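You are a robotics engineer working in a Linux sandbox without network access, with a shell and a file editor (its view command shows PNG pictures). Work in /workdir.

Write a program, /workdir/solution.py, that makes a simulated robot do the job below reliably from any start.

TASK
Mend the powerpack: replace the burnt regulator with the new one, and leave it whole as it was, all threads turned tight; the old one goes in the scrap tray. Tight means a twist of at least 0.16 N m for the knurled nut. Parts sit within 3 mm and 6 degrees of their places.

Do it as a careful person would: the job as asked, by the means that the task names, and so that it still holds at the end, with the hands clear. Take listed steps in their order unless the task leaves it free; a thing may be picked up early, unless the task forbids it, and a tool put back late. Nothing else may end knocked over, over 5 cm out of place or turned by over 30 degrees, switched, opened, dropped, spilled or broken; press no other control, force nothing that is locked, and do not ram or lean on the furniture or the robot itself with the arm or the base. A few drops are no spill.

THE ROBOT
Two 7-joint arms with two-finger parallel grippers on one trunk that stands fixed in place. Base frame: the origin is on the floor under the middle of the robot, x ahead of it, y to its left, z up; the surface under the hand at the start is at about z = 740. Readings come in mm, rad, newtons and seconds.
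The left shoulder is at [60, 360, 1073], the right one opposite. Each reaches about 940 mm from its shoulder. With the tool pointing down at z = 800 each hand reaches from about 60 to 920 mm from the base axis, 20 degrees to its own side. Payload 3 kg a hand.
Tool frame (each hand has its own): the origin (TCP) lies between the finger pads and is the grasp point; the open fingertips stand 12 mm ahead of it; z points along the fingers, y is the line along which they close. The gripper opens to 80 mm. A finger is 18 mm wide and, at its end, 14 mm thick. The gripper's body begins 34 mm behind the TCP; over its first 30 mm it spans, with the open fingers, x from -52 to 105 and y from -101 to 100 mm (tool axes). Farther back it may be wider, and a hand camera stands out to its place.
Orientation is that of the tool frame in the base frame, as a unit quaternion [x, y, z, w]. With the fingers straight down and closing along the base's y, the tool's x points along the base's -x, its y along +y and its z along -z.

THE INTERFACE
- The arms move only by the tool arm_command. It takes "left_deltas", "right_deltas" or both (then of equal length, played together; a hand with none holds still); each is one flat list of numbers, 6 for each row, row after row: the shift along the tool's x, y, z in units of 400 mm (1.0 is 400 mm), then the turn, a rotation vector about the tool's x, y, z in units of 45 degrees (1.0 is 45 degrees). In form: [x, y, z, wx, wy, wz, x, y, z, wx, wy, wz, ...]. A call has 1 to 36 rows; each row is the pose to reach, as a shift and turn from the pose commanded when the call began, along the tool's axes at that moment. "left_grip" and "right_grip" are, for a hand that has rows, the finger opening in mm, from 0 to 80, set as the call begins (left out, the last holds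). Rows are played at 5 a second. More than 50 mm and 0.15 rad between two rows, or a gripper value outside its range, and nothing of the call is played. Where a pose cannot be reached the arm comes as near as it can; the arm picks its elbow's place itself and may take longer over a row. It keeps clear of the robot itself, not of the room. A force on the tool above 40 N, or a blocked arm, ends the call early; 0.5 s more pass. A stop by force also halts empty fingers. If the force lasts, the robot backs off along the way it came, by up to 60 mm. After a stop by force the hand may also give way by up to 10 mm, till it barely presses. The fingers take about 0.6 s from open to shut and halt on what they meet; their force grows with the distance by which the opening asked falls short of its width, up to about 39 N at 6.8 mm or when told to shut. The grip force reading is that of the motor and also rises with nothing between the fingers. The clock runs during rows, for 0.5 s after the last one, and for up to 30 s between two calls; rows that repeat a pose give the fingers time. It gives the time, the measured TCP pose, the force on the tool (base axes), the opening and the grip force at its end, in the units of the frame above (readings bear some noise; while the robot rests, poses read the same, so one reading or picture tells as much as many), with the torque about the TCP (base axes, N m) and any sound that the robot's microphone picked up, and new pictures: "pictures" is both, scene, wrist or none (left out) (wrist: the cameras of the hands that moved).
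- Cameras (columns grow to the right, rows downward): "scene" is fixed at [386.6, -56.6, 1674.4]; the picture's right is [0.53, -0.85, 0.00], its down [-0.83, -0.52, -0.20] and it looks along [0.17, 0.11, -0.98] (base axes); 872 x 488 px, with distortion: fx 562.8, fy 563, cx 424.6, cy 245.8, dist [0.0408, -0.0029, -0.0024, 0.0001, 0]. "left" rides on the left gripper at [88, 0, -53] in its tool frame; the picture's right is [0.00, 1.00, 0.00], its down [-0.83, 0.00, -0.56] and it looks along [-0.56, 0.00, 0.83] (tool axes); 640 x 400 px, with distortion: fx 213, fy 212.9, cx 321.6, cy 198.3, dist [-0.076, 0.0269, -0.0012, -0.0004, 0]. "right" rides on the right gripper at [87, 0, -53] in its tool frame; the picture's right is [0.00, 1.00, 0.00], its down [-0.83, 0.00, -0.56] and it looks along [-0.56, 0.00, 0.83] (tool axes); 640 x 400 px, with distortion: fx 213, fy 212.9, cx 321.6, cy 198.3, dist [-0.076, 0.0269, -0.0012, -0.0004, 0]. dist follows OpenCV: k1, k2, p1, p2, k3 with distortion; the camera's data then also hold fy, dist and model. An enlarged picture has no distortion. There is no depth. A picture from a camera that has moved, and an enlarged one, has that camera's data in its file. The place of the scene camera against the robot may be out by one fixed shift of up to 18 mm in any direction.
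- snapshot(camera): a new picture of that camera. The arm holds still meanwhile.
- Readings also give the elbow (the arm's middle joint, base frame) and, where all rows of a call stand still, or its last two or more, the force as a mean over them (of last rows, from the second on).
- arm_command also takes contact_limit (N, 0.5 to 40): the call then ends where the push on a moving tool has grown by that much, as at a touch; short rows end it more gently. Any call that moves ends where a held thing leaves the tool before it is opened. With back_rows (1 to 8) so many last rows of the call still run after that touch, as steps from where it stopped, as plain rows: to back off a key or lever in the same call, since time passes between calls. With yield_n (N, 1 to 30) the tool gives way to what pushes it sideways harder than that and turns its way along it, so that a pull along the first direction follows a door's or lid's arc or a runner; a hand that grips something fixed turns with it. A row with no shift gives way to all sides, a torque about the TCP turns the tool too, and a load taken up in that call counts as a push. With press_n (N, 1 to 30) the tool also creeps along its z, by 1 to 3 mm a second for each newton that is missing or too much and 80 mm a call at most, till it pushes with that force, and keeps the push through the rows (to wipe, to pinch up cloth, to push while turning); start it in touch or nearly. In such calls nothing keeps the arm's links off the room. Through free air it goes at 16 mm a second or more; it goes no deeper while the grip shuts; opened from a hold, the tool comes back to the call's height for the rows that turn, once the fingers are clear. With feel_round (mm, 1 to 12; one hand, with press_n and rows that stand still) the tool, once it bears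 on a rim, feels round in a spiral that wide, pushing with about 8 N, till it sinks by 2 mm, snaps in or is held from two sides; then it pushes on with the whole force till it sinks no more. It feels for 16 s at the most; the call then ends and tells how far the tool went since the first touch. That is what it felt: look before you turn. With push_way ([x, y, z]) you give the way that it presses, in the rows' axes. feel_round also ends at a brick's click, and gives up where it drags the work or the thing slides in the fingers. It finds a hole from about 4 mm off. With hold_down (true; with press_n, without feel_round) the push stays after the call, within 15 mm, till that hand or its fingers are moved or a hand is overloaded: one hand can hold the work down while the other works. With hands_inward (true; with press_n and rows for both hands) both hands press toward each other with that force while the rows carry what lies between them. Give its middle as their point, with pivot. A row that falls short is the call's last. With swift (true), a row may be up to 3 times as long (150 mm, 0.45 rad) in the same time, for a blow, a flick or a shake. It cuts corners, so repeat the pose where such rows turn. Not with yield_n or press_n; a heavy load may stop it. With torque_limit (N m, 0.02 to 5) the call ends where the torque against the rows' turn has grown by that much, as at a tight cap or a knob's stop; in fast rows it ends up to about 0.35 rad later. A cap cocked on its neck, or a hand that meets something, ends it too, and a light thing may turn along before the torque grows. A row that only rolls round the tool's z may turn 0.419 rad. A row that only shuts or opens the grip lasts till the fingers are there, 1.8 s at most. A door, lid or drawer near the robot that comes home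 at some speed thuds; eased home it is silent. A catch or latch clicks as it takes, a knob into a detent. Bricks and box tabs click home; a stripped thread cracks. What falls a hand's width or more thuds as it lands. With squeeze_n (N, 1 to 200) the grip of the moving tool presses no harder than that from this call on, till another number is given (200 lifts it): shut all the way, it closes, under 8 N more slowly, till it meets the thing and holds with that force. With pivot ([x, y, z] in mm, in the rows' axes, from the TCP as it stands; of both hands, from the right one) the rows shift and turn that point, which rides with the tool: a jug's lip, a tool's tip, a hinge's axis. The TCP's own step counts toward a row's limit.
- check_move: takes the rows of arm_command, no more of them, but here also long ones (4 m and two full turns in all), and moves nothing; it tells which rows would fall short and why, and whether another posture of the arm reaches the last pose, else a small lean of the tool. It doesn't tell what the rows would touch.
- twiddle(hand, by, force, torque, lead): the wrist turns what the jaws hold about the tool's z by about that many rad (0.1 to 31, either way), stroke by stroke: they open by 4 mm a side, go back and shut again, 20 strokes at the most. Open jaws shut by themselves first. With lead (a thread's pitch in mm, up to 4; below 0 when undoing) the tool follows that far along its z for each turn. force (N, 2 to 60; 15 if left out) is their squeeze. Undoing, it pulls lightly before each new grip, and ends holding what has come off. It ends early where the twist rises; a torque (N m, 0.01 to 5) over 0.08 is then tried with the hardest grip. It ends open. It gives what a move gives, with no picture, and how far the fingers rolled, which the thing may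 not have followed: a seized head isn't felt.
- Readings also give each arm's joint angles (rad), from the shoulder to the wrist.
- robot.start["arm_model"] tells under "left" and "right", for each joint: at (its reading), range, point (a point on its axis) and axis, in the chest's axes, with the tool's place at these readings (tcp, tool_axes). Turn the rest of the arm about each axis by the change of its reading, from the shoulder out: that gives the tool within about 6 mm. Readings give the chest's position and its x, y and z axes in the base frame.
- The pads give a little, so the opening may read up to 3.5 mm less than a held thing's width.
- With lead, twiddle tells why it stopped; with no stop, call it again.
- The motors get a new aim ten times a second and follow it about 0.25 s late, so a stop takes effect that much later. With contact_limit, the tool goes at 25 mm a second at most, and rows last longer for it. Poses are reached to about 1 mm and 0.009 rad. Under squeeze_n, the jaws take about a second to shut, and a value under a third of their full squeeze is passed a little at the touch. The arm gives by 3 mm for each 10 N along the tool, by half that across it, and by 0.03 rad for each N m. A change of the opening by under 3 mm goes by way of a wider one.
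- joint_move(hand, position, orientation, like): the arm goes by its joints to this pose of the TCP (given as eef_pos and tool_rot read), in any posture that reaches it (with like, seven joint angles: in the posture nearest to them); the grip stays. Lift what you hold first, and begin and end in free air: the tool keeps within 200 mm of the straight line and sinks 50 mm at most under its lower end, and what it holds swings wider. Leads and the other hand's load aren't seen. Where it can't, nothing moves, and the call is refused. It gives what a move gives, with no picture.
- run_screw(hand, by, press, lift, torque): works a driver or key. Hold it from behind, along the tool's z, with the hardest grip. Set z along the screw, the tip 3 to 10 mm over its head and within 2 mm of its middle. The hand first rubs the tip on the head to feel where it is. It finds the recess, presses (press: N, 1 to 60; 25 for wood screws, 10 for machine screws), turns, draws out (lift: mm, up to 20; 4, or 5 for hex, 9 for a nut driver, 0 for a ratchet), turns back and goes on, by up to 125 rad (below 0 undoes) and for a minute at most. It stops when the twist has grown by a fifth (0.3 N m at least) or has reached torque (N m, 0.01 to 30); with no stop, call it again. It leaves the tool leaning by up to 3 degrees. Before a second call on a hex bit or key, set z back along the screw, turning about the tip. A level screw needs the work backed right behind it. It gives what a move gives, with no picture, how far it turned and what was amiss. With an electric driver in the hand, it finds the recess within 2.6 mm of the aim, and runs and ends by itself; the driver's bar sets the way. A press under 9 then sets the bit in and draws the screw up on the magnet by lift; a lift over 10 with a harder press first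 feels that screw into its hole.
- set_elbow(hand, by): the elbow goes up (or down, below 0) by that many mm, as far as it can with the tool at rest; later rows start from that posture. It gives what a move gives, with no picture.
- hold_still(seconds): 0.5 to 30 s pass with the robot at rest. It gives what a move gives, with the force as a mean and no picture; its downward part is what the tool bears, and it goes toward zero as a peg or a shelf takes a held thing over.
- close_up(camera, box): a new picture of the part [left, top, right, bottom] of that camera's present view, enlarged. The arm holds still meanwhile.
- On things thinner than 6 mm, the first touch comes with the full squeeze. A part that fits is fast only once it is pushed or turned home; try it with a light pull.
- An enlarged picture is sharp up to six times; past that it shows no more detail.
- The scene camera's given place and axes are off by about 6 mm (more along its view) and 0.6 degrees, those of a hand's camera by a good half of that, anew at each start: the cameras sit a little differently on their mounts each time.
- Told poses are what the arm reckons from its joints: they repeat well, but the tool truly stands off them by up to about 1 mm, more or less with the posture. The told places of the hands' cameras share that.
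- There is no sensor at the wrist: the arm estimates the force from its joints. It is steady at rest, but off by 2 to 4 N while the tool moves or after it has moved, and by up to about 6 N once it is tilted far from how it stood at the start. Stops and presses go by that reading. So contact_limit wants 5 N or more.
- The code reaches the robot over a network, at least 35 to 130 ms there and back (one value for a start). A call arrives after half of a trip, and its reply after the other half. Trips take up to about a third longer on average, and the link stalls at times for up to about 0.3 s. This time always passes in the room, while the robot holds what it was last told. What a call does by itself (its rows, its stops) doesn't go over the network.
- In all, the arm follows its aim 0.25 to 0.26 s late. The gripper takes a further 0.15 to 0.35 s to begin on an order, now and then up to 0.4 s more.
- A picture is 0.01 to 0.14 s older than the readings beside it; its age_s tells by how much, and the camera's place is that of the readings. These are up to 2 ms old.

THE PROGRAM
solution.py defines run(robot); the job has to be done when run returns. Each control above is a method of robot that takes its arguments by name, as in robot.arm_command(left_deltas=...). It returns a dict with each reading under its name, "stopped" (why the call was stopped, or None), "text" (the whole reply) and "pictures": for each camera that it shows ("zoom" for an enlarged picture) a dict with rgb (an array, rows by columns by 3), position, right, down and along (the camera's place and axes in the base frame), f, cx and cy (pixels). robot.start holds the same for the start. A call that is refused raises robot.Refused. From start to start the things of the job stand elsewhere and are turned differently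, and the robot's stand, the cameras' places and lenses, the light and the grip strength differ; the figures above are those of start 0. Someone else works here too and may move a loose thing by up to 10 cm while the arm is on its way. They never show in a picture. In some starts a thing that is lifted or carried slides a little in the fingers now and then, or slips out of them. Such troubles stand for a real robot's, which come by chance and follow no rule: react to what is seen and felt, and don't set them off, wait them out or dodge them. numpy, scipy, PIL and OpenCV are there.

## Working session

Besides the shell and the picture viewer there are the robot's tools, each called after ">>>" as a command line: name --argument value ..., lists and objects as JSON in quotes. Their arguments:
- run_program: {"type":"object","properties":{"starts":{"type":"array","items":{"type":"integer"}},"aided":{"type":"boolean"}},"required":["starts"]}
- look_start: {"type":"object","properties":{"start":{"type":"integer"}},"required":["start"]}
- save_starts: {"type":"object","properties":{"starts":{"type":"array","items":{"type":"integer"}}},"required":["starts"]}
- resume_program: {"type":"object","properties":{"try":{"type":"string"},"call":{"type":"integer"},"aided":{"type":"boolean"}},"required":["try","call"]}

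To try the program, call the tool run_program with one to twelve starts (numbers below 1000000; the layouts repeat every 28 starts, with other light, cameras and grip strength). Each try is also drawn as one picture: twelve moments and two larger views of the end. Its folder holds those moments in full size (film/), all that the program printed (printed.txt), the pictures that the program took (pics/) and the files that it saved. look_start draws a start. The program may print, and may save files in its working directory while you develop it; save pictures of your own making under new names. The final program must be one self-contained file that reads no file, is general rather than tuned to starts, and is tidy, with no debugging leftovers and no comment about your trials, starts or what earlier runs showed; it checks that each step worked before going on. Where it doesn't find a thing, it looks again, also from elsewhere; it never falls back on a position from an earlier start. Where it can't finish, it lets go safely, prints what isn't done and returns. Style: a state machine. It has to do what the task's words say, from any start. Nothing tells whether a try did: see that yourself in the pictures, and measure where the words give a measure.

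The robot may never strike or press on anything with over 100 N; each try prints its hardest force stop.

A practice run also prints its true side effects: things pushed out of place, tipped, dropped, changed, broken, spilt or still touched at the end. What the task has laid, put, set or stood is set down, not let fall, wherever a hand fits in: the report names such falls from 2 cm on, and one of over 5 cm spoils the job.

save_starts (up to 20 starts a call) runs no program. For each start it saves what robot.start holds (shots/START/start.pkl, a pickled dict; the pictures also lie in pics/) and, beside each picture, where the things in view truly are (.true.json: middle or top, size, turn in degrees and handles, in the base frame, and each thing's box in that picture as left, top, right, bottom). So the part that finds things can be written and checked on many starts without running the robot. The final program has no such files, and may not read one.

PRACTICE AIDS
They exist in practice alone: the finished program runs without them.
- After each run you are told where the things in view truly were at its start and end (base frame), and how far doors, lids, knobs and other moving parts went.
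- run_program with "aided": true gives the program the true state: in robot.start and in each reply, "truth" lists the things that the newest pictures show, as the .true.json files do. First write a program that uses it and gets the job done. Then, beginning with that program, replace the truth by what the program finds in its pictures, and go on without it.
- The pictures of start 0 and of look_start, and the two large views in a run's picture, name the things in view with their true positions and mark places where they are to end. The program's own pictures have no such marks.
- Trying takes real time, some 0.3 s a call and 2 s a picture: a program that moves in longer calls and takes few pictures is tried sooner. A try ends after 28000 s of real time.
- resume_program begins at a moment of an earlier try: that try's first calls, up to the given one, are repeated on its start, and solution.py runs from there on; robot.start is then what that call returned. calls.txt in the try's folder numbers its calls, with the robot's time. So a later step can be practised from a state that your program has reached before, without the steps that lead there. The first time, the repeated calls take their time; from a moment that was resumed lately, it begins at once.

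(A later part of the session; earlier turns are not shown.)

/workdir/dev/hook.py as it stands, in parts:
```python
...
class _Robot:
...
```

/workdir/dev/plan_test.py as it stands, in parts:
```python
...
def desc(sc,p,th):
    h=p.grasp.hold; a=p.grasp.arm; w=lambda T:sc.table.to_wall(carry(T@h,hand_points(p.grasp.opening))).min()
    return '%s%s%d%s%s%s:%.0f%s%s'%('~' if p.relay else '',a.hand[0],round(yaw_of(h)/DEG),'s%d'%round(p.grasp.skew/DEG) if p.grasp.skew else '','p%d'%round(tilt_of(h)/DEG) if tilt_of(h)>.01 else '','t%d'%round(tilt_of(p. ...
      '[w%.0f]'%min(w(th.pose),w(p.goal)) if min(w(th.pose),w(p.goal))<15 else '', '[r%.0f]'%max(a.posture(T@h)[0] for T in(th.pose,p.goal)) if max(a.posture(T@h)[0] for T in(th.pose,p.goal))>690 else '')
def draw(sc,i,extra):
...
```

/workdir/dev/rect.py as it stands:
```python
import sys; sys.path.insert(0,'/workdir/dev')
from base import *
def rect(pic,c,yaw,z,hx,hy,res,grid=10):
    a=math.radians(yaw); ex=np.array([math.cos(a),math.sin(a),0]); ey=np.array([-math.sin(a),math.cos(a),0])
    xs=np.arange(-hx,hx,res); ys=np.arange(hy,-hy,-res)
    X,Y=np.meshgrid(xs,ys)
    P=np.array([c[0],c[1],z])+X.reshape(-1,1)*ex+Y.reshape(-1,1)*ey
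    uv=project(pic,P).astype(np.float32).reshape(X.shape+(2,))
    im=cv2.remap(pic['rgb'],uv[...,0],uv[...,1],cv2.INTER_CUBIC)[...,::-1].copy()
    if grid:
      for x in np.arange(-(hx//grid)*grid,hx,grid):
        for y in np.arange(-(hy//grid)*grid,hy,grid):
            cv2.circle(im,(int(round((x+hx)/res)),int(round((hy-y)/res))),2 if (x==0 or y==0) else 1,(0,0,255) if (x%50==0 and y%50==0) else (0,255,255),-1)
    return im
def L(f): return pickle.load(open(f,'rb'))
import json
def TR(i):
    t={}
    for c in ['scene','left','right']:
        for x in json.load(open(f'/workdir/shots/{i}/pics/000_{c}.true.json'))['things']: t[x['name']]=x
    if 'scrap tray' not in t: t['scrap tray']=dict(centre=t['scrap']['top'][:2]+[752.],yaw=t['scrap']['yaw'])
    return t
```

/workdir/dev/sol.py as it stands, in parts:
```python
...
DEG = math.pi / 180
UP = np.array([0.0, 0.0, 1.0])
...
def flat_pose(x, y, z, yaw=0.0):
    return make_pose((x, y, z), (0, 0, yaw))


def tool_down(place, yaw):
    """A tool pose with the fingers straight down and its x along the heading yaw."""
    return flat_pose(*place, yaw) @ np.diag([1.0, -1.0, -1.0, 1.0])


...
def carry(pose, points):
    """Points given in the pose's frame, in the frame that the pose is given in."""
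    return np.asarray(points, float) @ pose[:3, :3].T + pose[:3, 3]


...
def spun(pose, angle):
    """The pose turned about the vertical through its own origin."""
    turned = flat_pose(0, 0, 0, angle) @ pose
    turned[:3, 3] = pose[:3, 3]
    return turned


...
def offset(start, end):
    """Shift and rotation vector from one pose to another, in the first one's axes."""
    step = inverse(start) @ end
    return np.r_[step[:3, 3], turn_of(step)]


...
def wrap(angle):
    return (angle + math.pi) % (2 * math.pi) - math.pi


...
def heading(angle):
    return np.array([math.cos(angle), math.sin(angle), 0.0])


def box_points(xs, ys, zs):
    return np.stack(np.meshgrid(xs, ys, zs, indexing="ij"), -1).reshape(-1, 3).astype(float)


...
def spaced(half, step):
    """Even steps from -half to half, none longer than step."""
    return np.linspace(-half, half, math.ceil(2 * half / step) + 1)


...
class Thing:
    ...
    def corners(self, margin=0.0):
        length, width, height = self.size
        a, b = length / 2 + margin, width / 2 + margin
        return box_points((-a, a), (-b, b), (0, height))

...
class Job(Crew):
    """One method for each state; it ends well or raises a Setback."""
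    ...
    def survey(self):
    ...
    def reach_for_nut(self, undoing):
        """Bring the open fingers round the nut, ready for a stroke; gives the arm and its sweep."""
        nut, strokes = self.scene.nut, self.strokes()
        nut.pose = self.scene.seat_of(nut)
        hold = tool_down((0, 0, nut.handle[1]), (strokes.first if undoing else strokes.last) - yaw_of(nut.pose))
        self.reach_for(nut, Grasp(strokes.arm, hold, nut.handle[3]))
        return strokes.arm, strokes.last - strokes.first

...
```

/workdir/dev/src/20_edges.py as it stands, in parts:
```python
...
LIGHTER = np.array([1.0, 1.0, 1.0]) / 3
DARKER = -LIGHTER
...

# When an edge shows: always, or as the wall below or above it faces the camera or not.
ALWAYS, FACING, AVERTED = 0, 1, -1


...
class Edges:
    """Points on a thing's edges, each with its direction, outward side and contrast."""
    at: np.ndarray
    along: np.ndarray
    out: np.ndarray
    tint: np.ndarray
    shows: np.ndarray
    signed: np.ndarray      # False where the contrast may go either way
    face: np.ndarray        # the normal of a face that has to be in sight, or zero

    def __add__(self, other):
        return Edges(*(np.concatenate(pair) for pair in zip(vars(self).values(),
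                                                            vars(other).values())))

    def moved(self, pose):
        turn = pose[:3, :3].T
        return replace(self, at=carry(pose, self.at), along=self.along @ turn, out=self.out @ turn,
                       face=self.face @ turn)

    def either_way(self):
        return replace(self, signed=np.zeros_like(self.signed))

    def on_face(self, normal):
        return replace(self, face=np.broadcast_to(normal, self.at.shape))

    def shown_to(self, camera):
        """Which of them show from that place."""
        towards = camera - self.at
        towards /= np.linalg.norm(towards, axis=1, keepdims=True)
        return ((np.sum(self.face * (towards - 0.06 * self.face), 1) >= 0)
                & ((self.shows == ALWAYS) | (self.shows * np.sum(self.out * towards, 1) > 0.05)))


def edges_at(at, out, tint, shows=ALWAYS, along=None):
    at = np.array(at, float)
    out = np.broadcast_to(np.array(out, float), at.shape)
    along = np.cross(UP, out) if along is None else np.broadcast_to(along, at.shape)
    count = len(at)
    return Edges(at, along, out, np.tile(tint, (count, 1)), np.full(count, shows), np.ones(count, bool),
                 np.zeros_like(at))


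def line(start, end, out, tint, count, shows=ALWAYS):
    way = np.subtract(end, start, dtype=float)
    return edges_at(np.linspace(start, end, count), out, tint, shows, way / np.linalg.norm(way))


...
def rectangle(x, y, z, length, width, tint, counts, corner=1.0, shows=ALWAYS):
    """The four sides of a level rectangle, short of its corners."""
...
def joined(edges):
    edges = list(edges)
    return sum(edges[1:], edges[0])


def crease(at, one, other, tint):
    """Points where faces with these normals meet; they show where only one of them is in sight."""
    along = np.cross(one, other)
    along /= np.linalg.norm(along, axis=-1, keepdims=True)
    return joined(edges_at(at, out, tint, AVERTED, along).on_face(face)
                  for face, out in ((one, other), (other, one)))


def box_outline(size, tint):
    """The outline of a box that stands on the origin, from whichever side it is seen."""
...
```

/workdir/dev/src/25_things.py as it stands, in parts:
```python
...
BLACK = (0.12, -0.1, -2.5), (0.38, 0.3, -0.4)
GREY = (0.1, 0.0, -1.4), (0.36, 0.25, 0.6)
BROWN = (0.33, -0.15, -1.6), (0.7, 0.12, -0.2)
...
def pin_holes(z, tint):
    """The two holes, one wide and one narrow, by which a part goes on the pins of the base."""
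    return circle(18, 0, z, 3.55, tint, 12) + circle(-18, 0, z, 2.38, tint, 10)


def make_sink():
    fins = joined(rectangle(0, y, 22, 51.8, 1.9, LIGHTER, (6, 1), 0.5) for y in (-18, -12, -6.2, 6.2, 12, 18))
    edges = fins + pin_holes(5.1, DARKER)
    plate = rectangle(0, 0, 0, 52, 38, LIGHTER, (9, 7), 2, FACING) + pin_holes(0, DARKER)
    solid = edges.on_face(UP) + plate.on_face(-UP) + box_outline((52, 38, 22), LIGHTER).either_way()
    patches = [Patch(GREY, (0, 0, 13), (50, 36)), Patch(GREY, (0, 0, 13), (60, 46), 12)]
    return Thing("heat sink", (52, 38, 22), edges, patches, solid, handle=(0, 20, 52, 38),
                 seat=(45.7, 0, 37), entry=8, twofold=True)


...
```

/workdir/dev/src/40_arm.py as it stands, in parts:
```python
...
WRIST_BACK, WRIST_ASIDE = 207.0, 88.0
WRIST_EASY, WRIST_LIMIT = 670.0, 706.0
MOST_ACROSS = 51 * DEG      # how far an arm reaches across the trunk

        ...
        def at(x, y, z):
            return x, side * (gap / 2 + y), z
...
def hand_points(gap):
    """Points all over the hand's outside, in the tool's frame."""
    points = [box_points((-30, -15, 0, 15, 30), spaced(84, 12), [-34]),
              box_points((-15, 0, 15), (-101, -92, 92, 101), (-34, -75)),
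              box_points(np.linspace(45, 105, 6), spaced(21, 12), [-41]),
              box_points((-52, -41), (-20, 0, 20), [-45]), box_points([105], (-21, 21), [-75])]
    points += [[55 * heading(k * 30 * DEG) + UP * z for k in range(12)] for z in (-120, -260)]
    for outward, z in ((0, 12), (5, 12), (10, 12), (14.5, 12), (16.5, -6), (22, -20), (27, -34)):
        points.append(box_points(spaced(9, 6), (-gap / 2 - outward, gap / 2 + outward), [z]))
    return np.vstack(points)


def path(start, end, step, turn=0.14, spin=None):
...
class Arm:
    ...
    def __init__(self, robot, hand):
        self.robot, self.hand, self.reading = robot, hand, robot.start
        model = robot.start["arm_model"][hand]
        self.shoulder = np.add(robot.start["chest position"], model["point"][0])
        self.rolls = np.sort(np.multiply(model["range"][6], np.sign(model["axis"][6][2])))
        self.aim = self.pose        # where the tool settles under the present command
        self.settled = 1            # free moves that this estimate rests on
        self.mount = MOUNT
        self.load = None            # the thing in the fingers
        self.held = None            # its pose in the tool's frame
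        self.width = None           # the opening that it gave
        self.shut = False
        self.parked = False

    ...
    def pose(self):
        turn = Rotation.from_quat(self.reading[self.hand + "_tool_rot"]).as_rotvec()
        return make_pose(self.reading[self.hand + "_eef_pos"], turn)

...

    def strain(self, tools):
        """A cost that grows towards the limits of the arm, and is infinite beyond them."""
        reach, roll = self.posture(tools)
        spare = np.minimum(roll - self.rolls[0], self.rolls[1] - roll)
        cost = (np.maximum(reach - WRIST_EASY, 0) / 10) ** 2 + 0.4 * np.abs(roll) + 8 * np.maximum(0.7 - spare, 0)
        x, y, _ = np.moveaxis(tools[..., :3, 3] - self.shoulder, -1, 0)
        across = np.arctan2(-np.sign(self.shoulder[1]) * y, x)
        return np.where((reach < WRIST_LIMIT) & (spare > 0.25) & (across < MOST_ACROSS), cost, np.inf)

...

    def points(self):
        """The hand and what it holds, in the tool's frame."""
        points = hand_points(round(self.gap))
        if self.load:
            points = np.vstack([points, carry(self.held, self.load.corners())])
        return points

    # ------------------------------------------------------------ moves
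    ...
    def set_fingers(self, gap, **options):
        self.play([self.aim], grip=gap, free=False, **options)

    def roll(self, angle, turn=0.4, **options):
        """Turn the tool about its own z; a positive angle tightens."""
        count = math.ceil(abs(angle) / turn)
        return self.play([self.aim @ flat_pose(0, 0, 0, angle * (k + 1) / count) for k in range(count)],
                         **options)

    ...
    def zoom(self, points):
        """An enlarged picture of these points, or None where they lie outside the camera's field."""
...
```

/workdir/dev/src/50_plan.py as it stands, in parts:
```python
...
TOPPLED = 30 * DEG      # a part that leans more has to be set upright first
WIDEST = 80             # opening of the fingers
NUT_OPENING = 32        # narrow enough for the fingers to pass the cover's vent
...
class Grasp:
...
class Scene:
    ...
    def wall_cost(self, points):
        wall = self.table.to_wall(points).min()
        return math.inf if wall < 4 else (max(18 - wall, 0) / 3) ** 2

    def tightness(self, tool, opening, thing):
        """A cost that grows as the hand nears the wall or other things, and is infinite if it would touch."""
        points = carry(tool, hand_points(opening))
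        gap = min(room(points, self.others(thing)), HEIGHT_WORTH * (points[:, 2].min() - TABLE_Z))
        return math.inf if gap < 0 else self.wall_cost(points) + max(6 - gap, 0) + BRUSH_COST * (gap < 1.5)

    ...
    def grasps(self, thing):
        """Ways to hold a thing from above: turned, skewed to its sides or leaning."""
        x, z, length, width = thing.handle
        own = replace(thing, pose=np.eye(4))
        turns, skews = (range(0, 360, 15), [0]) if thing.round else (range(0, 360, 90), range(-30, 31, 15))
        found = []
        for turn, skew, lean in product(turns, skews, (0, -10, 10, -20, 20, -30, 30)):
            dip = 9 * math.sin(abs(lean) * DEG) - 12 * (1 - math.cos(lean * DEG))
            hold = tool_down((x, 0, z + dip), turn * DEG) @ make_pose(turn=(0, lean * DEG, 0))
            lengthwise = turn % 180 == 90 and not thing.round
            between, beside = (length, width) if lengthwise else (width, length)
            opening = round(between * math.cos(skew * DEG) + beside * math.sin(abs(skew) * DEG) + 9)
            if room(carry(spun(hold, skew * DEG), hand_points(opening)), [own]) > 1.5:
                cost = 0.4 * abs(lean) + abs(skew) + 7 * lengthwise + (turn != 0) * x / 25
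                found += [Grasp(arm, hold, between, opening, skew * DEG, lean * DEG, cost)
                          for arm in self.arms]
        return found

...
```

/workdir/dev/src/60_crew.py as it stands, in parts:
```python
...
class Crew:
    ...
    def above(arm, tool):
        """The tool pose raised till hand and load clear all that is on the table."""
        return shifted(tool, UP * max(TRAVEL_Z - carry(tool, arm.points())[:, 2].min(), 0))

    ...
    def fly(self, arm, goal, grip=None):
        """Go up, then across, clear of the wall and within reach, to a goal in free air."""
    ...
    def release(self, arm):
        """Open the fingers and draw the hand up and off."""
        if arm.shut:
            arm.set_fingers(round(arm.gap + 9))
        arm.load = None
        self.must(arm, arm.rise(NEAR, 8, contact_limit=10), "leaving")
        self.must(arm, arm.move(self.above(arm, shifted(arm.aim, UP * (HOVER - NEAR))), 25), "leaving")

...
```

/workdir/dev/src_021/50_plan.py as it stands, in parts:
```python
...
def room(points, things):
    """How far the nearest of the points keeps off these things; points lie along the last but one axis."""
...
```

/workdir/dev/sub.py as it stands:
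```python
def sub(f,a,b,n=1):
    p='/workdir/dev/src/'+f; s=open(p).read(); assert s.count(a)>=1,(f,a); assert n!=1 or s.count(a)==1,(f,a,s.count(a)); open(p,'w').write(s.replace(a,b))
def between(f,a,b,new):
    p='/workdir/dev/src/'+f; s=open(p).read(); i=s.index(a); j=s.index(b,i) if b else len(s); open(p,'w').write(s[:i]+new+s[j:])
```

```bash
cd /workdir/dev; python3 - <<'EOF'
from sub import *
# ---- edges
sub('20_edges.py','''# When an edge shows: always, or as the wall below or above it faces the camera or not.
ALWAYS, FACING, AVERTED = 0, 1, -1
''','''# When an edge shows: the range of the cosine between its outward side and the way to the camera.
EDGE_ON = 0.06
ALWAYS, FACING, AVERTED, UNSEEN = (-1, 1), (0.05, 1), (-1, -0.05), (-1, EDGE_ON)
''')
sub('20_edges.py','''    face: np.ndarray        # the normal of a face that has to be in sight, or zero
''','''    face: np.ndarray        # the normal of a face that has to be in sight, or zero
    squarely: np.ndarray    # the least cosine at which that face has to be seen
''')
sub('20_edges.py','''    def on_face(self, normal):
        return replace(self, face=np.broadcast_to(normal, self.at.shape))
''','''    def on_face(self, normal, squarely=0.3):
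        return replace(self, face=np.broadcast_to(normal, self.at.shape), squarely=np.full(len(self.at), squarely))
''')
sub('20_edges.py','''        return ((np.sum(self.face * (towards - 0.06 * self.face), 1) >= 0)
                & ((self.shows == ALWAYS) | (self.shows * np.sum(self.out * towards, 1) > 0.05)))
''','''        facing, (low, high) = np.sum(self.out * towards, 1), self.shows.T
        return (np.sum(self.face * towards, 1) >= self.squarely) & (low <= facing) & (facing <= high)
''')
sub('20_edges.py','''    return Edges(at, along, out, np.tile(tint, (count, 1)), np.full(count, shows), np.ones(count, bool),
                 np.zeros_like(at))
''','''    return Edges(at, along, out, np.tile(tint, (count, 1)), np.tile(shows, (count, 1)), np.ones(count, bool),
                 np.zeros_like(at), np.zeros(count))
''')
sub('20_edges.py','''edges_at(at, out, tint, AVERTED, along).on_face(face)''','''edges_at(at, out, tint, UNSEEN, along).on_face(face, EDGE_ON)''')
# ---- things
sub('25_things.py','''    edges = fins + pin_holes(5.1, DARKER)
    plate = rectangle(0, 0, 0, 52, 38, LIGHTER, (9, 7), 2, FACING) + pin_holes(0, DARKER)
    solid = edges.on_face(UP) + plate.on_face(-UP) + box_outline((52, 38, 22), LIGHTER).either_way()
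''','''    edges = fins + pin_holes(5.1, DARKER)
    plate = rectangle(0, 0, 0, 52, 38, LIGHTER, (9, 7), 2, FACING) + pin_holes(0, DARKER)
    seams = joined(line((-22, 19 * side, 5), (22, 19 * side, 5), UP, DARKER, 10).on_face((0, side, 0))
                   for side in (-1, 1))
    solid = (fins.on_face(UP, 0.45) + pin_holes(5.1, DARKER).on_face(UP, 0.75) + plate.on_face(-UP)
             + (seams + box_outline((52, 38, 22), LIGHTER)).either_way())
''')
sub('25_things.py','GREY = (0.1, 0.0, -1.4), (0.36, 0.25, 0.6)','GREY = (0.1, 0.0, -1.4), (0.36, 0.25, 1.2)')
# ---- arm
between('40_arm.py','    points = [box_points((-30, -15, 0, 15, 30)','    for outward, z in','''    points = [box_points((-30, -15, 0, 15, 30), spaced(84, 12), [-34]),
              box_points((-30, 30), spaced(84, 21), (-60, -95)),
              box_points((-15, 0, 15), (-101, -92, 92, 101), (-34, -75)),
              box_points(np.linspace(45, 105, 6), spaced(21, 12), [-41]), box_points([105], (-21, 21), [-75]),
              box_points((-52, -41), (-20, 0, 20), [-45]), box_points([-52], (-20, 0, 20), (-70, -95))]
    points += [carry(flat_pose(0, 0, 0, turn * DEG), box_points((66, 88), (-22, 0, 22), (-105, -165)))
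               for turn in (-135, 135)]
    points += [[radius * heading(k * 30 * DEG) + UP * z for k in range(12)]
               for radius, z in ((55, -120), (65, -207), (55, -260))]
''')
sub('40_arm.py','''WRIST_EASY, WRIST_LIMIT = 670.0, 706.0
''','''UPPER_ARM, FOREARM, FOREARM_KINK = 326.6, 392.8, 12 * DEG
WRIST_NEAR, WRIST_EASY, WRIST_LIMIT = 260.0, 670.0, 706.0
''')
sub('40_arm.py','''    def strain(self, tools):
''','''    def bend(self, tools):
        """How far the hand is bent down from the line of the forearm, with the elbow up."""
        x, y, z = np.moveaxis(tools[..., :3, 3] - self.shoulder, -1, 0)
        out = np.hypot(x, y)
        slope = np.arctan2(-tools[..., 2, 2], (tools[..., 0, 2] * x + tools[..., 1, 2] * y) / out)
        ahead = out - WRIST_BACK * np.cos(slope) - WRIST_ASIDE * np.sin(slope)
        below = -z - WRIST_BACK * np.sin(slope) + WRIST_ASIDE * np.cos(slope)
        reach = np.hypot(ahead, below)
        inner = np.arccos(np.clip((reach ** 2 + FOREARM ** 2 - UPPER_ARM ** 2) / (2 * reach * FOREARM), -1, 1))
        return slope - np.arctan2(below, ahead) - inner - FOREARM_KINK

    def strain(self, tools):
''')
sub('40_arm.py','''        cost = (np.maximum(reach - WRIST_EASY, 0) / 10) ** 2 + 0.4 * np.abs(roll) + 8 * np.maximum(0.7 - spare, 0)
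''','''        cost = (((reach - np.clip(reach, WRIST_NEAR, WRIST_EASY)) / 10) ** 2
                + (np.maximum(0.2 - self.bend(tools), 0) / 0.1) ** 2
                + 0.4 * np.abs(roll) + 8 * np.maximum(0.7 - spare, 0))
''')
EOF
cd ..; python3 dev/build.py; sed -i "s/'p%d'%round(tilt_of(h)\/DEG) if tilt_of(h)>.01 else ''/'p%d'%round(p.grasp.lean\/DEG) if p.grasp.lean else ''/" dev/plan_test.py; sed -i "s/else '', '\[r%.0f\]'/else '', '[b%.0f]'%min(a.bend(T@h)\/DEG for T in(th.pose,p.goal)) if min(a.bend(T@h)\/DEG for T in(th.pose,p.goal))<6 else '[r%.0f]'/" dev/plan_test.py; python3 dev/plan_test.py | cut -c1-220
```

```text
0 h23 nut r 70 | knur r165:9 | cove r0:3 | heat l0:6 | burn l0:0 | new l180:1 | heat l0:0 | cove l0:0 | knur r165:8 1s
1 h11 nut l 120 | knur l0:2 | cove l0:3 | heat l0:7 | burn l0:1 | new l0:1 | heat l0:0 | cove l0:0 | knur l0:0 1s
2 h9 nut r 155 | knur r0:3 | cove r0:3 | heat r0:7 | burn l0t24:9 | new l180:1 | heat r0:4 | cove r0:1 | knur r-15:0 1s
3 h9 nut r 155 | knur r0:3 | cove r0:3 | heat r0:6 | burn r0:0 | new r0p10:4 | heat r0:0 | cove r0:1 | knur r0:0 1s
4 shift 28 0(r0:0) inf>9 nut l 155 | knur l180:2 | cove l180:8 | heat l180:3 | burn l180:2 | new ~l0:14 l180:2 | heat l180:1 | cove l180:3 | knur l180:0 3s
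5 h9 nut r 155 | knur r0:2 | cove r0:8 | heat r0:2 | burn l0t24:11 | new r0:4 | heat r0:0 | cove r0:0 | knur r0:0 1s
6 h9 nut l 155 | knur l180:3 | cove l180:9 | heat r0:5 | burn l180t24:9 | new r0s15p-10:24[w9] | heat r0:0 | cove r0:1 | knur l-165:3 1s
7 h9 nut l 155 | knur l180:3 | cove l180:8 | heat l180:5 | burn l180:1 | new ~l90p-20:43[w11] l180:2 | heat l180:1 | cove l180:3 | knur l180:0 2s
8 shift 42 -15(l-90p-10:6[w14]) inf>9 nut l 145 | knur l-90:4 | cove l0:4 | heat l0:6 | burn l0:1 | new l0:1 | heat l0:1 | cove l0:1 | knur l-75:0 4s
9 h9 nut r 155 | knur r0:2 | cove r0:7 | heat r0:4 | burn r0:0 | new r180:6[b-0] | heat r0:0 | cove r0:1 | knur r0:0 1s
10 h9 nut r 155 | knur r0:3 | cove r0:6 | heat l180:9 | burn l180t8:4 | new r0:4 | heat l180:5 | cove r0:4 | knur r0:0 1s
11 h9 nut l 155 | knur l180:3 | cove l0:4 | heat l180:4 | burn l180t24:6 | new ~l-90p10:33 l180:1 | heat l180:1 | cove l0:2 | knur l180:0 1s
12 h9 nut l 155 | knur l0:2 | cove l0:3 | heat l0:5 | burn l0t8:3 | new l0p10:10 | heat l0:1 | cove l0:1 | knur l15:0 1s
13 h9 nut r 155 | knur r0:2 | cove l180:30[w15] | heat l180:4 | burn l180:1 | new l180:2 | heat l180:1 | cove l180:4[w15] | knur r0:3 1s
14 h9 nut r 155 | knur r0:2 | cove r0:11 | heat r0:7 | burn l180:4 | new r0:4 | heat r0:1 | cove r0:1 | knur r0:0 1s
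15 h9 nut r 155 | knur r0:2 | cove r0:7 | heat r0:2 | burn l0t8:8 | new l0:3 | heat r0:3 | cove r0:1 | knur r-15:0 1s
16 shift 42 0(r-75p-10:6) inf>9 nut r 155 | knur r-15:3 | cove r0:3 | heat r0:7 | burn l0p-10:15[r695] | new r180:8 | heat r0:0 | cove r0:1 | knur r-15:0 3s
17 h9 nut r 155 | knur r0:2 | cove r0:10 | heat r0:3 | burn l0t8:6 | new ~l90:23 l0:1 | heat r0:3 | cove r0:0 | knur r0:0 1s
18 h17 nut r 105 | knur r-45:3 | cove r0:19[w13] | heat r0:6[w13] | burn r0:4[w13] | new r0s-15:21[w13] | heat r0:3[w13] | cove r0:7[w13] | knur r-45:0 1s
19 h9 nut l 155 | knur l180:3 | cove l180:5 | heat l180:6 | burn l180t8:3 | new ~l180p-30:27 r0:4 | heat l180:4 | cove l180:3 | knur l-165:0 1s
20 shift 42 -15(r0:0) inf>10 nut l 155 | knur l180:2 | cove l180:7[w14] | heat l180:5[w15] | burn l180:2[w15] | new l180:13[w8] | heat l180:2[w15] | cove l180:4[w14] | knur l180:0 3s
21 h9 nut r 155 | knur r0:2 | cove r0:11 | heat r0:2 | burn l180t8:6 | new l180:1 | heat l0:1 | cove r0:4 | knur r0:0 1s
22 h9 nut l 155 | knur l180:2 | cove l180:9 | heat l180:4 | burn l180:1 | new r0p-10:25[w6] | heat l180:3 | cove l180:3 | knur l180:0 1s
23 h9 nut l 155 | knur l0:3 | cove l0:3 | heat r0:5 | burn l0t8:6 | new ~r-90p-20:41 r0:4[w13] | heat r0:0 | cove r0:1 | knur l45:3 1s
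24 h22 nut l 110 | knur l-90:3 | cove l0:11[w10] | heat l0:11[w10] | burn l0:9[w10] | new l180:9[w10] | heat l-90:8 | cove l0:8[w10] | knur l-75:1 1s
25 h9 nut l 155 | knur l180:3 | cove l180:6 | heat l180:6 | burn l180:1 | new l180:1 | heat l180:1 | cove l180:3 | knur l180:0 1s
26 h9 nut r 155 | knur r0:2 | cove r0:12 | heat r0:4 | burn ~r0:37 l180p-10t24:20[r691] | new r0p-10:9 | heat r0:1 | cove r0:1 | knur r15:0 2s
27 shift 42 0(r-75p-20:13) inf>9 nut r 155 | knur r0:2 | cove r0:3 | heat r0:5 | burn l0p-10:14[r693] | new r0:3 | heat r0:1 | cove r0:1 | knur r0:0 2s
```

```bash
cd /workdir/dev; grep -n "hand_points\|tightness(\|np.sign(arm\|np.sign(self" src/* plan_test.py | cut -c1-190
```

```text
src/40_arm.py:38:def hand_points(gap):
src/40_arm.py:121:        across = np.arctan2(-np.sign(self.shoulder[1]) * y, x)
src/40_arm.py:136:        points = hand_points(round(self.gap))
src/50_plan.py:129:    def tightness(self, tool, opening, thing):
src/50_plan.py:131:        points = carry(tool, hand_points(opening))
src/50_plan.py:140:        return strain + max(self.tightness(tool, opening, thing) for opening in openings)
src/50_plan.py:155:            if room(carry(spun(hold, skew * DEG), hand_points(opening)), [own]) > 1.5:
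src/50_plan.py:221:                total = totals[k] + self.tightness(tools[k], round(grasp.width + 9), thing)
src/50_plan.py:248:            return self.tightness(stops[k] @ grasp.hold, grasp.opening, thing)
src/50_plan.py:262:            if not grasp.skew and carry(turn @ grasp.hold, hand_points(grasp.opening))[:, 2].min() > 1:
src/50_plan.py:290:        swap = min(grasp.arm.strain(tool) + self.wall_cost(carry(tool, hand_points(grasp.opening)))
src/50_plan.py:318:            return grasp.cost + grasp.arm.strain(tool) + self.wall_cost(carry(tool, hand_points(grasp.opening)))
src/50_plan.py:338:            return (arm.strain(tool) + 3 * arm.parked + self.wall_cost(carry(tool, hand_points(WIDEST)))
src/60_crew.py:61:        side = np.sign(arm.shoulder[1])
plan_test.py:16:    h=p.grasp.hold; a=p.grasp.arm; w=lambda T:sc.table.to_wall(carry(T@h,hand_points(p.grasp.opening))).min()
```

```bash
cd /workdir; python3 - <<'EOF'
import glob,re
for f in sorted(glob.glob('runs/02[01]_start*/log.txt')):
    L=[l for l in open(f) if re.search(r'#\d+ +[lr] \d+ \{',l)]; o=[]
    for k,l in enumerate(L):
        m=re.search(r"'torque_limit': (0\.\d+)",l)
        if m and ('STOP' in l or m.group(1)!='0.25'):
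            T=lambda l:float(re.search(r'Tz (\S+)',l).group(1)); Y=lambda l:float(re.search(r'yaw (\S+)',l).group(1))
            o.append('%s%s %d°: %.2f>%.2f>%.2f=%.2f'%(m.group(1)[1:4],'S' if 'STOP' in l else '-',(Y(L[k-1])-Y(l)+180)%360-180,T(L[k-1]),T(l),T(L[k+1]),T(l)-T(L[k+1])))
    print(f[5:-8],' | '.join(o)[:260])
EOF
```

```text
020_start0 .3S 16°: 0.05>0.03>0.00=0.03 | .3S 4°: 0.01>-0.05>0.13=-0.18
020_start10 .3- 60°: -0.17>0.16>-0.15=0.31 | .3S 25°: -0.12>0.01>0.17=-0.16 | .3S 1°: 0.14>0.06>-0.02=0.08
020_start11 .25S 139°: -0.07>0.08>0.11=-0.03 | .25S 71°: -0.09>0.32>0.29=0.03 | .3S 19°: 0.04>-0.09>0.07=-0.16 | .3S 30°: -0.01>0.08>0.10=-0.02
020_start12 .3S 32°: -0.06>-0.22>-0.02=-0.20 | .3S 4°: 0.01>-0.10>-0.02=-0.08
020_start2 .3S 31°: -0.08>-0.08>-0.04=-0.04 | .3S 4°: 0.01>-0.26>-0.19=-0.07
020_start20 .3S 10°: 0.03>0.09>0.09=0.00 | .3S 1°: 0.20>-0.01>0.09=-0.10 | .3S 9°: 0.03>-0.09>0.02=-0.11 | .3S 7°: 0.07>-0.08>0.02=-0.10
020_start27 .25S 120°: -0.07>0.04>0.03=0.01 | .25S 138°: -0.05>0.10>0.10=0.00 | .3S 18°: 0.08>-0.02>0.12=-0.14 | .3S 5°: 0.08>0.03>0.09=-0.06
020_start3 .3S 31°: 0.11>-0.09>0.04=-0.13 | .3S 2°: 0.03>-0.20>-0.01=-0.19
020_start4 .3S 19°: -0.04>-0.21>-0.06=-0.15 | .3S 7°: 0.18>-0.24>-0.04=-0.20 | .3S 6°: 0.20>-0.02>-0.05=0.03 | .3S 0°: 0.20>-0.31>-0.04=-0.27
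020_start5 .3S 30°: 0.13>0.06>0.11=-0.05 | .3S 5°: 0.09>-0.17>0.04=-0.21
020_start6 .25S 44°: -0.02>0.13>0.07=0.06 | .3S 26°: 0.10>0.11>0.22=-0.11 | .3S 7°: 0.30>0.16>0.08=0.08
020_start8 .3S 23°: 0.00>-0.05>-0.12=0.07 | .3S 17°: -0.12>-0.24>-0.07=-0.17 | .3S 18°: -0.16>-0.26>-0.04=-0.22 | .3S 3°: 0.00>-0.21>0.01=-0.22
021_start11 .3S 23°: 0.09>0.14>0.14=0.00 | .3S 6°: 0.02>0.11>0.05=0.06
021_start14 
021_start15 .25S 143°: 0.22>0.21>0.19=0.02 | .25S 82°: 0.06>0.35>0.30=0.05 | .25S 155°: 0.21>0.32>0.34=-0.02 | .25S 87°: 0.15>0.17>0.16=0.01 | .3S 37°: 0.27>0.23>0.27=-0.04 | .3S 8°: 0.30>0.24>0.32=-0.08
021_start16 .3S 21°: 0.14>-0.26>0.01=-0.27 | .3S 2°: 0.00>-0.16>0.10=-0.26 | .3S 0°: -0.08>-0.07>0.20=-0.27 | .3S 1°: 0.12>0.01>0.08=-0.07
021_start17 .3S 46°: 0.00>-0.08>-0.03=-0.05 | .3S 25°: -0.05>-0.18>-0.10=-0.08
021_start19 .3S 38°: -0.14>-0.17>-0.12=-0.05 | .3S 10°: -0.01>-0.21>-0.14=-0.07
021_start21 .3S 59°: 0.13>0.08>0.06=0.02 | .3S 28°: 0.28>0.12>0.11=0.01
021_start22 .3S 34°: 0.01>-0.29>-0.17=-0.12 | .3S 3°: -0.10>-0.15>-0.07=-0.08
021_start23 .3S 49°: 0.01>-0.10>-0.06=-0.04 | .3S 1°: 0.02>-0.26>0.01=-0.27
021_start24 .3S 29°: 0.06>-0.13>0.05=-0.18 | .3S 1°: 0.01>-0.11>-0.06=-0.05 | .3S 32°: 0.15>-0.16>-0.08=-0.08 | .3S 1°: -0.06>-0.12>0.08=-0.20
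021_start25 .3S 22°: 0.15>-0.06>0.08=-0.14 | .3S 40°: 0.09>-0.08>0.08=-0.16
021_start7 .25S 152°: 0.04>0.19>0.20=-0.01 | .3S 17°: 0.08>0.11>0.13=-0.02 | .3S 17°: 0.21>0.03>0.28=-0.25
```

```bash
cd /workdir/dev; python3 - <<'EOF'
from sub import *
sub('40_arm.py','''def hand_points(gap):
    """Points all over the hand's outside, in the tool's frame."""''','''def hand_points(gap, side):
    """Points all over the outside of the left (1) or right (-1) hand and its wrist, in the tool's frame."""''')
sub('40_arm.py','''box_points([-52], (-20, 0, 20), (-70, -95))]
    points += [carry(flat_pose(0, 0, 0, turn * DEG), box_points((66, 88), (-22, 0, 22), (-105, -165)))
               for turn in (-135, 135)]
''','''box_points([-52], (-20, 0, 20), (-70, -95)),
              carry(flat_pose(0, 0, 0, side * 135 * DEG), box_points((66, 88), (-22, 0, 22), (-105, -165)))]
''')
sub('40_arm.py','''        self.rolls = np.sort''','''        self.side = np.sign(self.shoulder[1])
        self.rolls = np.sort''')
sub('40_arm.py','-np.sign(self.shoulder[1]) * y','-self.side * y')
sub('40_arm.py','''    def points(self):
        """The hand and what it holds, in the tool's frame."""
        points = hand_points(round(self.gap))
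        if self.load:
            points = np.vstack([points, carry(self.held, self.load.corners())])
        return points
''','''    def hull(self, tool, gap):
        """Points all over the hand at that pose and opening."""
        return carry(tool, hand_points(round(gap), self.side))

    def bulk(self, tool):
        """Points all over the hand and what it holds now, at that pose."""
        points = self.hull(tool, self.gap)
        return np.vstack([points, carry(tool @ self.held, self.load.corners())]) if self.load else points
''')
sub('50_plan.py','''    def tightness(self, tool, opening, thing):''','''    def tightness(self, points, thing):''')
sub('50_plan.py','''        points = carry(tool, hand_points(opening))
''','')
sub('50_plan.py','''"""A cost that grows as the hand nears the wall or other things, and is infinite if it would touch."""''','''"""A cost that grows as the points near the wall or other things, and is infinite if they touch."""''')
sub('50_plan.py','self.tightness(tool, opening, thing) for','self.tightness(arm.hull(tool, opening), thing) for')
sub('50_plan.py','''            if room(carry(spun(hold, skew * DEG), hand_points(opening)), [own]) > 1.5:
                cost = 0.4 * abs(lean) + abs(skew) + 7 * lengthwise + (turn != 0) * x / 25
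                found += [Grasp(arm, hold, between, opening, skew * DEG, lean * DEG, cost)
                          for arm in self.arms]
''','''            cost = 0.4 * abs(lean) + abs(skew) + 7 * lengthwise + (turn != 0) * x / 25
            found += [Grasp(arm, hold, between, opening, skew * DEG, lean * DEG, cost) for arm in self.arms
                      if room(arm.hull(spun(hold, skew * DEG), opening), [own]) > 1.5]
''')
sub('50_plan.py','self.tightness(tools[k], round(grasp.width + 9), thing)','self.tightness(grasp.arm.hull(tools[k], grasp.width + 9), thing)')
sub('50_plan.py','self.tightness(stops[k] @ grasp.hold, grasp.opening, thing)','self.tightness(grasp.arm.hull(stops[k] @ grasp.hold, grasp.opening), thing)')
sub('50_plan.py','''            if not grasp.skew and carry(turn @ grasp.hold, hand_points(grasp.opening))[:, 2].min() > 1:
                # It tips over most easily about its longest side.
                left = math.acos(np.clip(turn[2, :3] @ top, -1, 1))
                ways.append((replace(grasp, cost=grasp.cost + 2 * left / DEG - grasp.width), turn))
''','''            if (not grasp.skew and abs(grasp.lean + angle * DEG) < MOST_LEAN
                    and grasp.arm.hull(turn @ grasp.hold, grasp.opening)[:, 2].min() > 1):
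                # It falls the last of the way by itself, and most easily about its longest side.
                left = max(math.acos(np.clip(turn[2, :3] @ top, -1, 1)) / DEG, 25)
                ways.append((replace(grasp, cost=grasp.cost + 2 * left - grasp.width), turn))
''')
sub('50_plan.py','''WIDEST = 80 ''','''MOST_LEAN = 51 * DEG    # of a hand that does so
WIDEST = 80 ''')
sub('50_plan.py','self.wall_cost(carry(tool, hand_points(grasp.opening)))','self.wall_cost(grasp.arm.hull(tool, grasp.opening))',2)
sub('50_plan.py','self.wall_cost(carry(tool, hand_points(WIDEST)))','self.wall_cost(arm.hull(tool, WIDEST))')
sub('60_crew.py','carry(tool, arm.points())','arm.bulk(tool)',2)
sub('60_crew.py','''        side = np.sign(arm.shoulder[1])
        self.fly(arm, tool_down((305, 271 * side, 1150), -side * 150 * DEG))
''','''        self.fly(arm, tool_down((305, 271 * arm.side, 1150), -arm.side * 150 * DEG))
''')
EOF
cd ..; sed -i 's/carry(T@h,hand_points(p.grasp.opening))/a.hull(T@h,p.grasp.opening)/' dev/plan_test.py
cat > dev/torque.py <<'EOF'


def run(robot):
    global _log
    _log = open("log.txt", "w"); _now["t0"] = _time.time()
    job = Job(_Robot(robot)); job.survey(); scene = job.scene; nut = scene.nut
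    arm, sweep = job.reach_for_nut(True); h = arm.hand
    def yaw():
        arm.zoom(carry(nut.pose, nut.corners(10))); return _truth["knurled nut"]["yaw"]
    y0 = yaw(); T = lambda: arm.reading[h + "_ft_torque"][2]
    def step(deg, **o):
        arm.set_fingers(0, squeeze_n=200); g = arm.reading[h + "_gripper_force"]; b = arm.aim
        arm.roll(deg * DEG, 0.04, free=False, **o); t = T(); s = arm.reading["stopped"]; c = "crack" in arm.reading["text"]; turned = offset(b, arm.aim)[5] / DEG
        arm.set_fingers(NUT_OPENING)
        return "%s%.0f:%.2f%s" % ("" if not o else "S%.0f/" % turned if s else "n/", wrap((y0 - yaw()) * DEG) / DEG, t - T(), " CRACK" if c else ""), g
    out = [step(-8) for _ in range(8)]; print("grip", out[0][1], "undo", *[o[0] for o in out])
    print("tighten", *[step(8)[0] for _ in range(8)]); arm.roll(-48 * DEG)
    print("more   ", *[step(12)[0] for _ in range(4)]); 
    print("undo   ", *[step(-8)[0] for _ in range(8)])
    out = []
    for _ in range(3):
        b = arm.aim; out.append(step(60, torque_limit=0.3)[0]); arm.roll(-offset(b, arm.aim)[5])
    print("limit  ", *out)
    job.release(arm)
EOF
python3 dev/build.py hook torque; python3 dev/plan_test.py 0 8 13 16 19 22 23 24 27 | cut -c1-220
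```

```text
0 h21 nut r 80 | knur r165:9 | cove r0:3 | heat l0:6 | burn l0:0 | new l180:1 | heat l0:0 | cove l0:0 | knur r165:8 1s
8 shift 42 -15(l-90p-10:5) inf>9 nut l 145 | knur l-90:4 | cove l0:4 | heat l0:6 | burn l0:1 | new l0:1 | heat l0:1 | cove l0:1 | knur l-75:0 3s
13 h9 nut r 155 | knur r0:2 | cove l180:30[w15] | heat l180:4 | burn l180:1 | new l180:2 | heat l180:1 | cove l180:4[w15] | knur r0:3 1s
16 shift 42 0(r-90:4[w13]) inf>9 nut r 155 | knur r-15:3 | cove r0:3 | heat r0:7 | burn l0p-10:15[r695] | new r180:8 | heat r0:0 | cove r0:1 | knur r-15:0 3s
19 h9 nut l 155 | knur l180:3 | cove l180:5 | heat l180:6 | burn l180t8:3 | new ~r180:18 r0:1 | heat l180:4 | cove l180:3 | knur l-165:0 1s
22 h9 nut l 155 | knur l180:2 | cove l180:9 | heat l180:4 | burn l180:1 | new r0s-15p-10:23[w6] | heat l180:3 | cove l180:3 | knur l180:0 1s
23 h9 nut l 155 | knur l0:3 | cove l0:3 | heat r0:5 | burn l0t8:6 | new ~r-90p-10:36 r0:4[w13] | heat r0:0 | cove r0:1 | knur l45:3 1s
24 h22 nut l 110 | knur l-90:3 | cove l0:11[w10] | heat l0:11[w10] | burn l0:9[w10] | new l180:9[w10] | heat l-90:8 | cove l0:8[w10] | knur l-75:1 1s
27 shift 42 0(r-75p-20:13) inf>9 nut r 155 | knur r0:2 | cove r0:3 | heat r0:5 | burn l0p-10:14[r693] | new r0:3 | heat r0:1 | cove r0:1 | knur r0:0 2s
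```

>>> run_program --starts '[2,9,21,25]' --aided true

```text
start 2: the program ran to its end; ended at 148 s after 145 calls; force stops 0; side effects: none; picture: runs/028_start2/film.png
truly, at the start (base frame, mm): powerpack base middle [715.0, -18.0, 776.0], turned -141.0 degrees; new regulator middle [542.0, -29.0, 748.0], turned -128.0 degrees; powerpack cover middle [715.0, -18.0, 785.0], turned -141.0 degrees; knurled nut middle [726.0, -9.0, 812.0], turned -141.0 degrees; scrap top [859.0, 124.0, 744.0], turned -135.0 degrees; scrap tray middle [859.0, 124.0, 752.0], turned -135.0 degrees
truly, at the end (base frame, mm): powerpack base middle [715.0, -18.0, 776.0], turned -141.0 degrees; new regulator middle [542.0, -29.0, 748.0], turned -128.0 degrees; powerpack cover middle [715.0, -18.0, 785.0], turned -141.0 degrees; knurled nut middle [726.0, -9.0, 812.0], turned -168.0 degrees; scrap top [859.0, 124.0, 744.0], turned -135.0 degrees; scrap tray middle [859.0, 124.0, 752.0], turned -135.0 degrees
grip 37.2 undo -8:-0.02 -16:0.03 -24:0.03 -32:-0.01 -40:-0.04 -48:-0.01 -56:-0.02 -64:-0.10
tighten -56:0.00 -48:-0.03 -40:-0.05 -32:0.06 -24:0.03 -16:0.06 -8:0.13 0:-0.02
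more    11:0.14 21:0.22 31:0.14 37:0.40
undo    36:-0.21 32:-0.29 24:-0.24 16:-0.11 8:-0.02 0:-0.05 -8:0.02 -17:0.04
limit   S44/25:0.02 S16/26:0.00 S18/27:-0.09

start 9: the program ran to its end; ended at 156 s after 145 calls; force stops 0; side effects: none; picture: runs/028_start9/film.png
truly, at the start (base frame, mm): powerpack base middle [483.0, -459.0, 776.0], turned 139.0 degrees; new regulator middle [402.0, -331.0, 748.0], turned -24.0 degrees; powerpack cover middle [483.0, -459.0, 785.0], turned 139.0 degrees; knurled nut middle [494.0, -469.0, 812.0], turned 139.0 degrees; scrap top [745.0, -420.0, 744.0], turned 180.0 degrees
truly, at the end (base frame, mm): powerpack base middle [482.0, -459.0, 776.0], turned 139.0 degrees; new regulator middle [402.0, -331.0, 748.0], turned -24.0 degrees; powerpack cover middle [482.0, -459.0, 785.0], turned 139.0 degrees; knurled nut middle [493.0, -468.0, 812.0], turned 109.0 degrees; scrap top [745.0, -420.0, 744.0], turned 180.0 degrees; scrap tray middle [745.0, -420.0, 752.0], turned 180.0 degrees
grip 31.8 undo -8:0.02 -16:-0.08 -24:0.03 -32:-0.06 -40:-0.03 -48:-0.01 -56:0.01 -64:0.02
tighten -56:-0.02 -48:0.04 -40:-0.03 -32:0.03 -24:0.01 -16:0.01 -8:0.03 0:0.05
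more    11:0.15 19:0.29 28:0.24 35:0.23
undo    35:-0.33 28:-0.30 21:-0.13 13:-0.07 4:0.04 -4:-0.16 -12:-0.16 -20:0.09
limit   S39/17:-0.21 S24/30:-0.15 S2/30:-0.22

start 21: the program ran to its end; ended at 147 s after 145 calls; force stops 0; side effects: none; picture: runs/028_start21/film.png
truly, at the start (base frame, mm): powerpack base middle [721.0, -31.0, 776.0], turned -134.0 degrees; new regulator middle [528.0, -70.0, 748.0], turned -10.0 degrees; powerpack cover middle [721.0, -31.0, 785.0], turned -134.0 degrees; knurled nut middle [730.0, -21.0, 812.0], turned -134.0 degrees; scrap top [824.0, 159.0, 744.0], turned -135.0 degrees; scrap tray middle [824.0, 159.0, 752.0], turned -135.0 degrees
truly, at the end (base frame, mm): powerpack base middle [720.0, -32.0, 776.0], turned -134.0 degrees; new regulator middle [528.0, -70.0, 748.0], turned -10.0 degrees; powerpack cover middle [720.0, -32.0, 785.0], turned -134.0 degrees; knurled nut middle [730.0, -22.0, 812.0], turned -169.0 degrees; scrap top [824.0, 159.0, 744.0], turned -135.0 degrees; scrap tray middle [824.0, 159.0, 752.0], turned -135.0 degrees
grip 33.8 undo -8:-0.07 -16:-0.06 -24:-0.02 -33:0.03 -41:-0.04 -49:0.01 -57:-0.03 -65:-0.11
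tighten -58:0.06 -50:-0.06 -42:-0.02 -34:0.09 -26:0.01 -19:0.00 -11:-0.05 -4:-0.01
more    8:0.20 20:0.10 27:0.27 27:0.08
undo    19:-0.25 11:-0.04 3:-0.06 -5:-0.05 -13:0.07 -22:-0.07 -30:-0.01 -38:-0.01
limit   S58/18:-0.08 S19/35:-0.04 S3/35:-0.21

start 25: the program ran to its end; ended at 156 s after 145 calls; force stops 0; side effects: none; picture: runs/028_start25/film.png
truly, at the start (base frame, mm): powerpack base middle [663.0, 24.0, 776.0], turned -102.0 degrees; new regulator middle [449.0, -106.0, 748.0], turned -93.0 degrees; powerpack cover middle [663.0, 24.0, 785.0], turned -102.0 degrees; knurled nut middle [666.0, 37.0, 812.0], turned -102.0 degrees; scrap top [753.0, 230.0, 744.0], turned -135.0 degrees; scrap tray middle [753.0, 230.0, 752.0], turned -135.0 degrees
truly, at the end (base frame, mm): powerpack base middle [663.0, 24.0, 776.0], turned -102.0 degrees; new regulator middle [449.0, -106.0, 748.0], turned -93.0 degrees; powerpack cover middle [663.0, 24.0, 785.0], turned -102.0 degrees; knurled nut middle [666.0, 37.0, 812.0], turned -132.0 degrees; scrap top [753.0, 230.0, 744.0], turned -135.0 degrees; scrap tray middle [753.0, 230.0, 752.0], turned -135.0 degrees
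grip 38.5 undo -8:-0.01 -16:-0.07 -24:0.06 -32:0.00 -40:-0.01 -48:0.01 -56:0.03 -64:0.02
tighten -56:-0.02 -48:0.05 -40:-0.03 -32:0.02 -24:-0.01 -16:0.00 -8:0.02 0:0.03
more    11:0.09 21:0.14 30:0.23 38:0.40
undo    37:-0.09 32:-0.37 24:-0.33 16:0.09 7:0.02 -1:-0.05 -9:0.02 -17:0.08
limit   S31/13:-0.14 S20/30:-0.13 S1/30:-0.05
```

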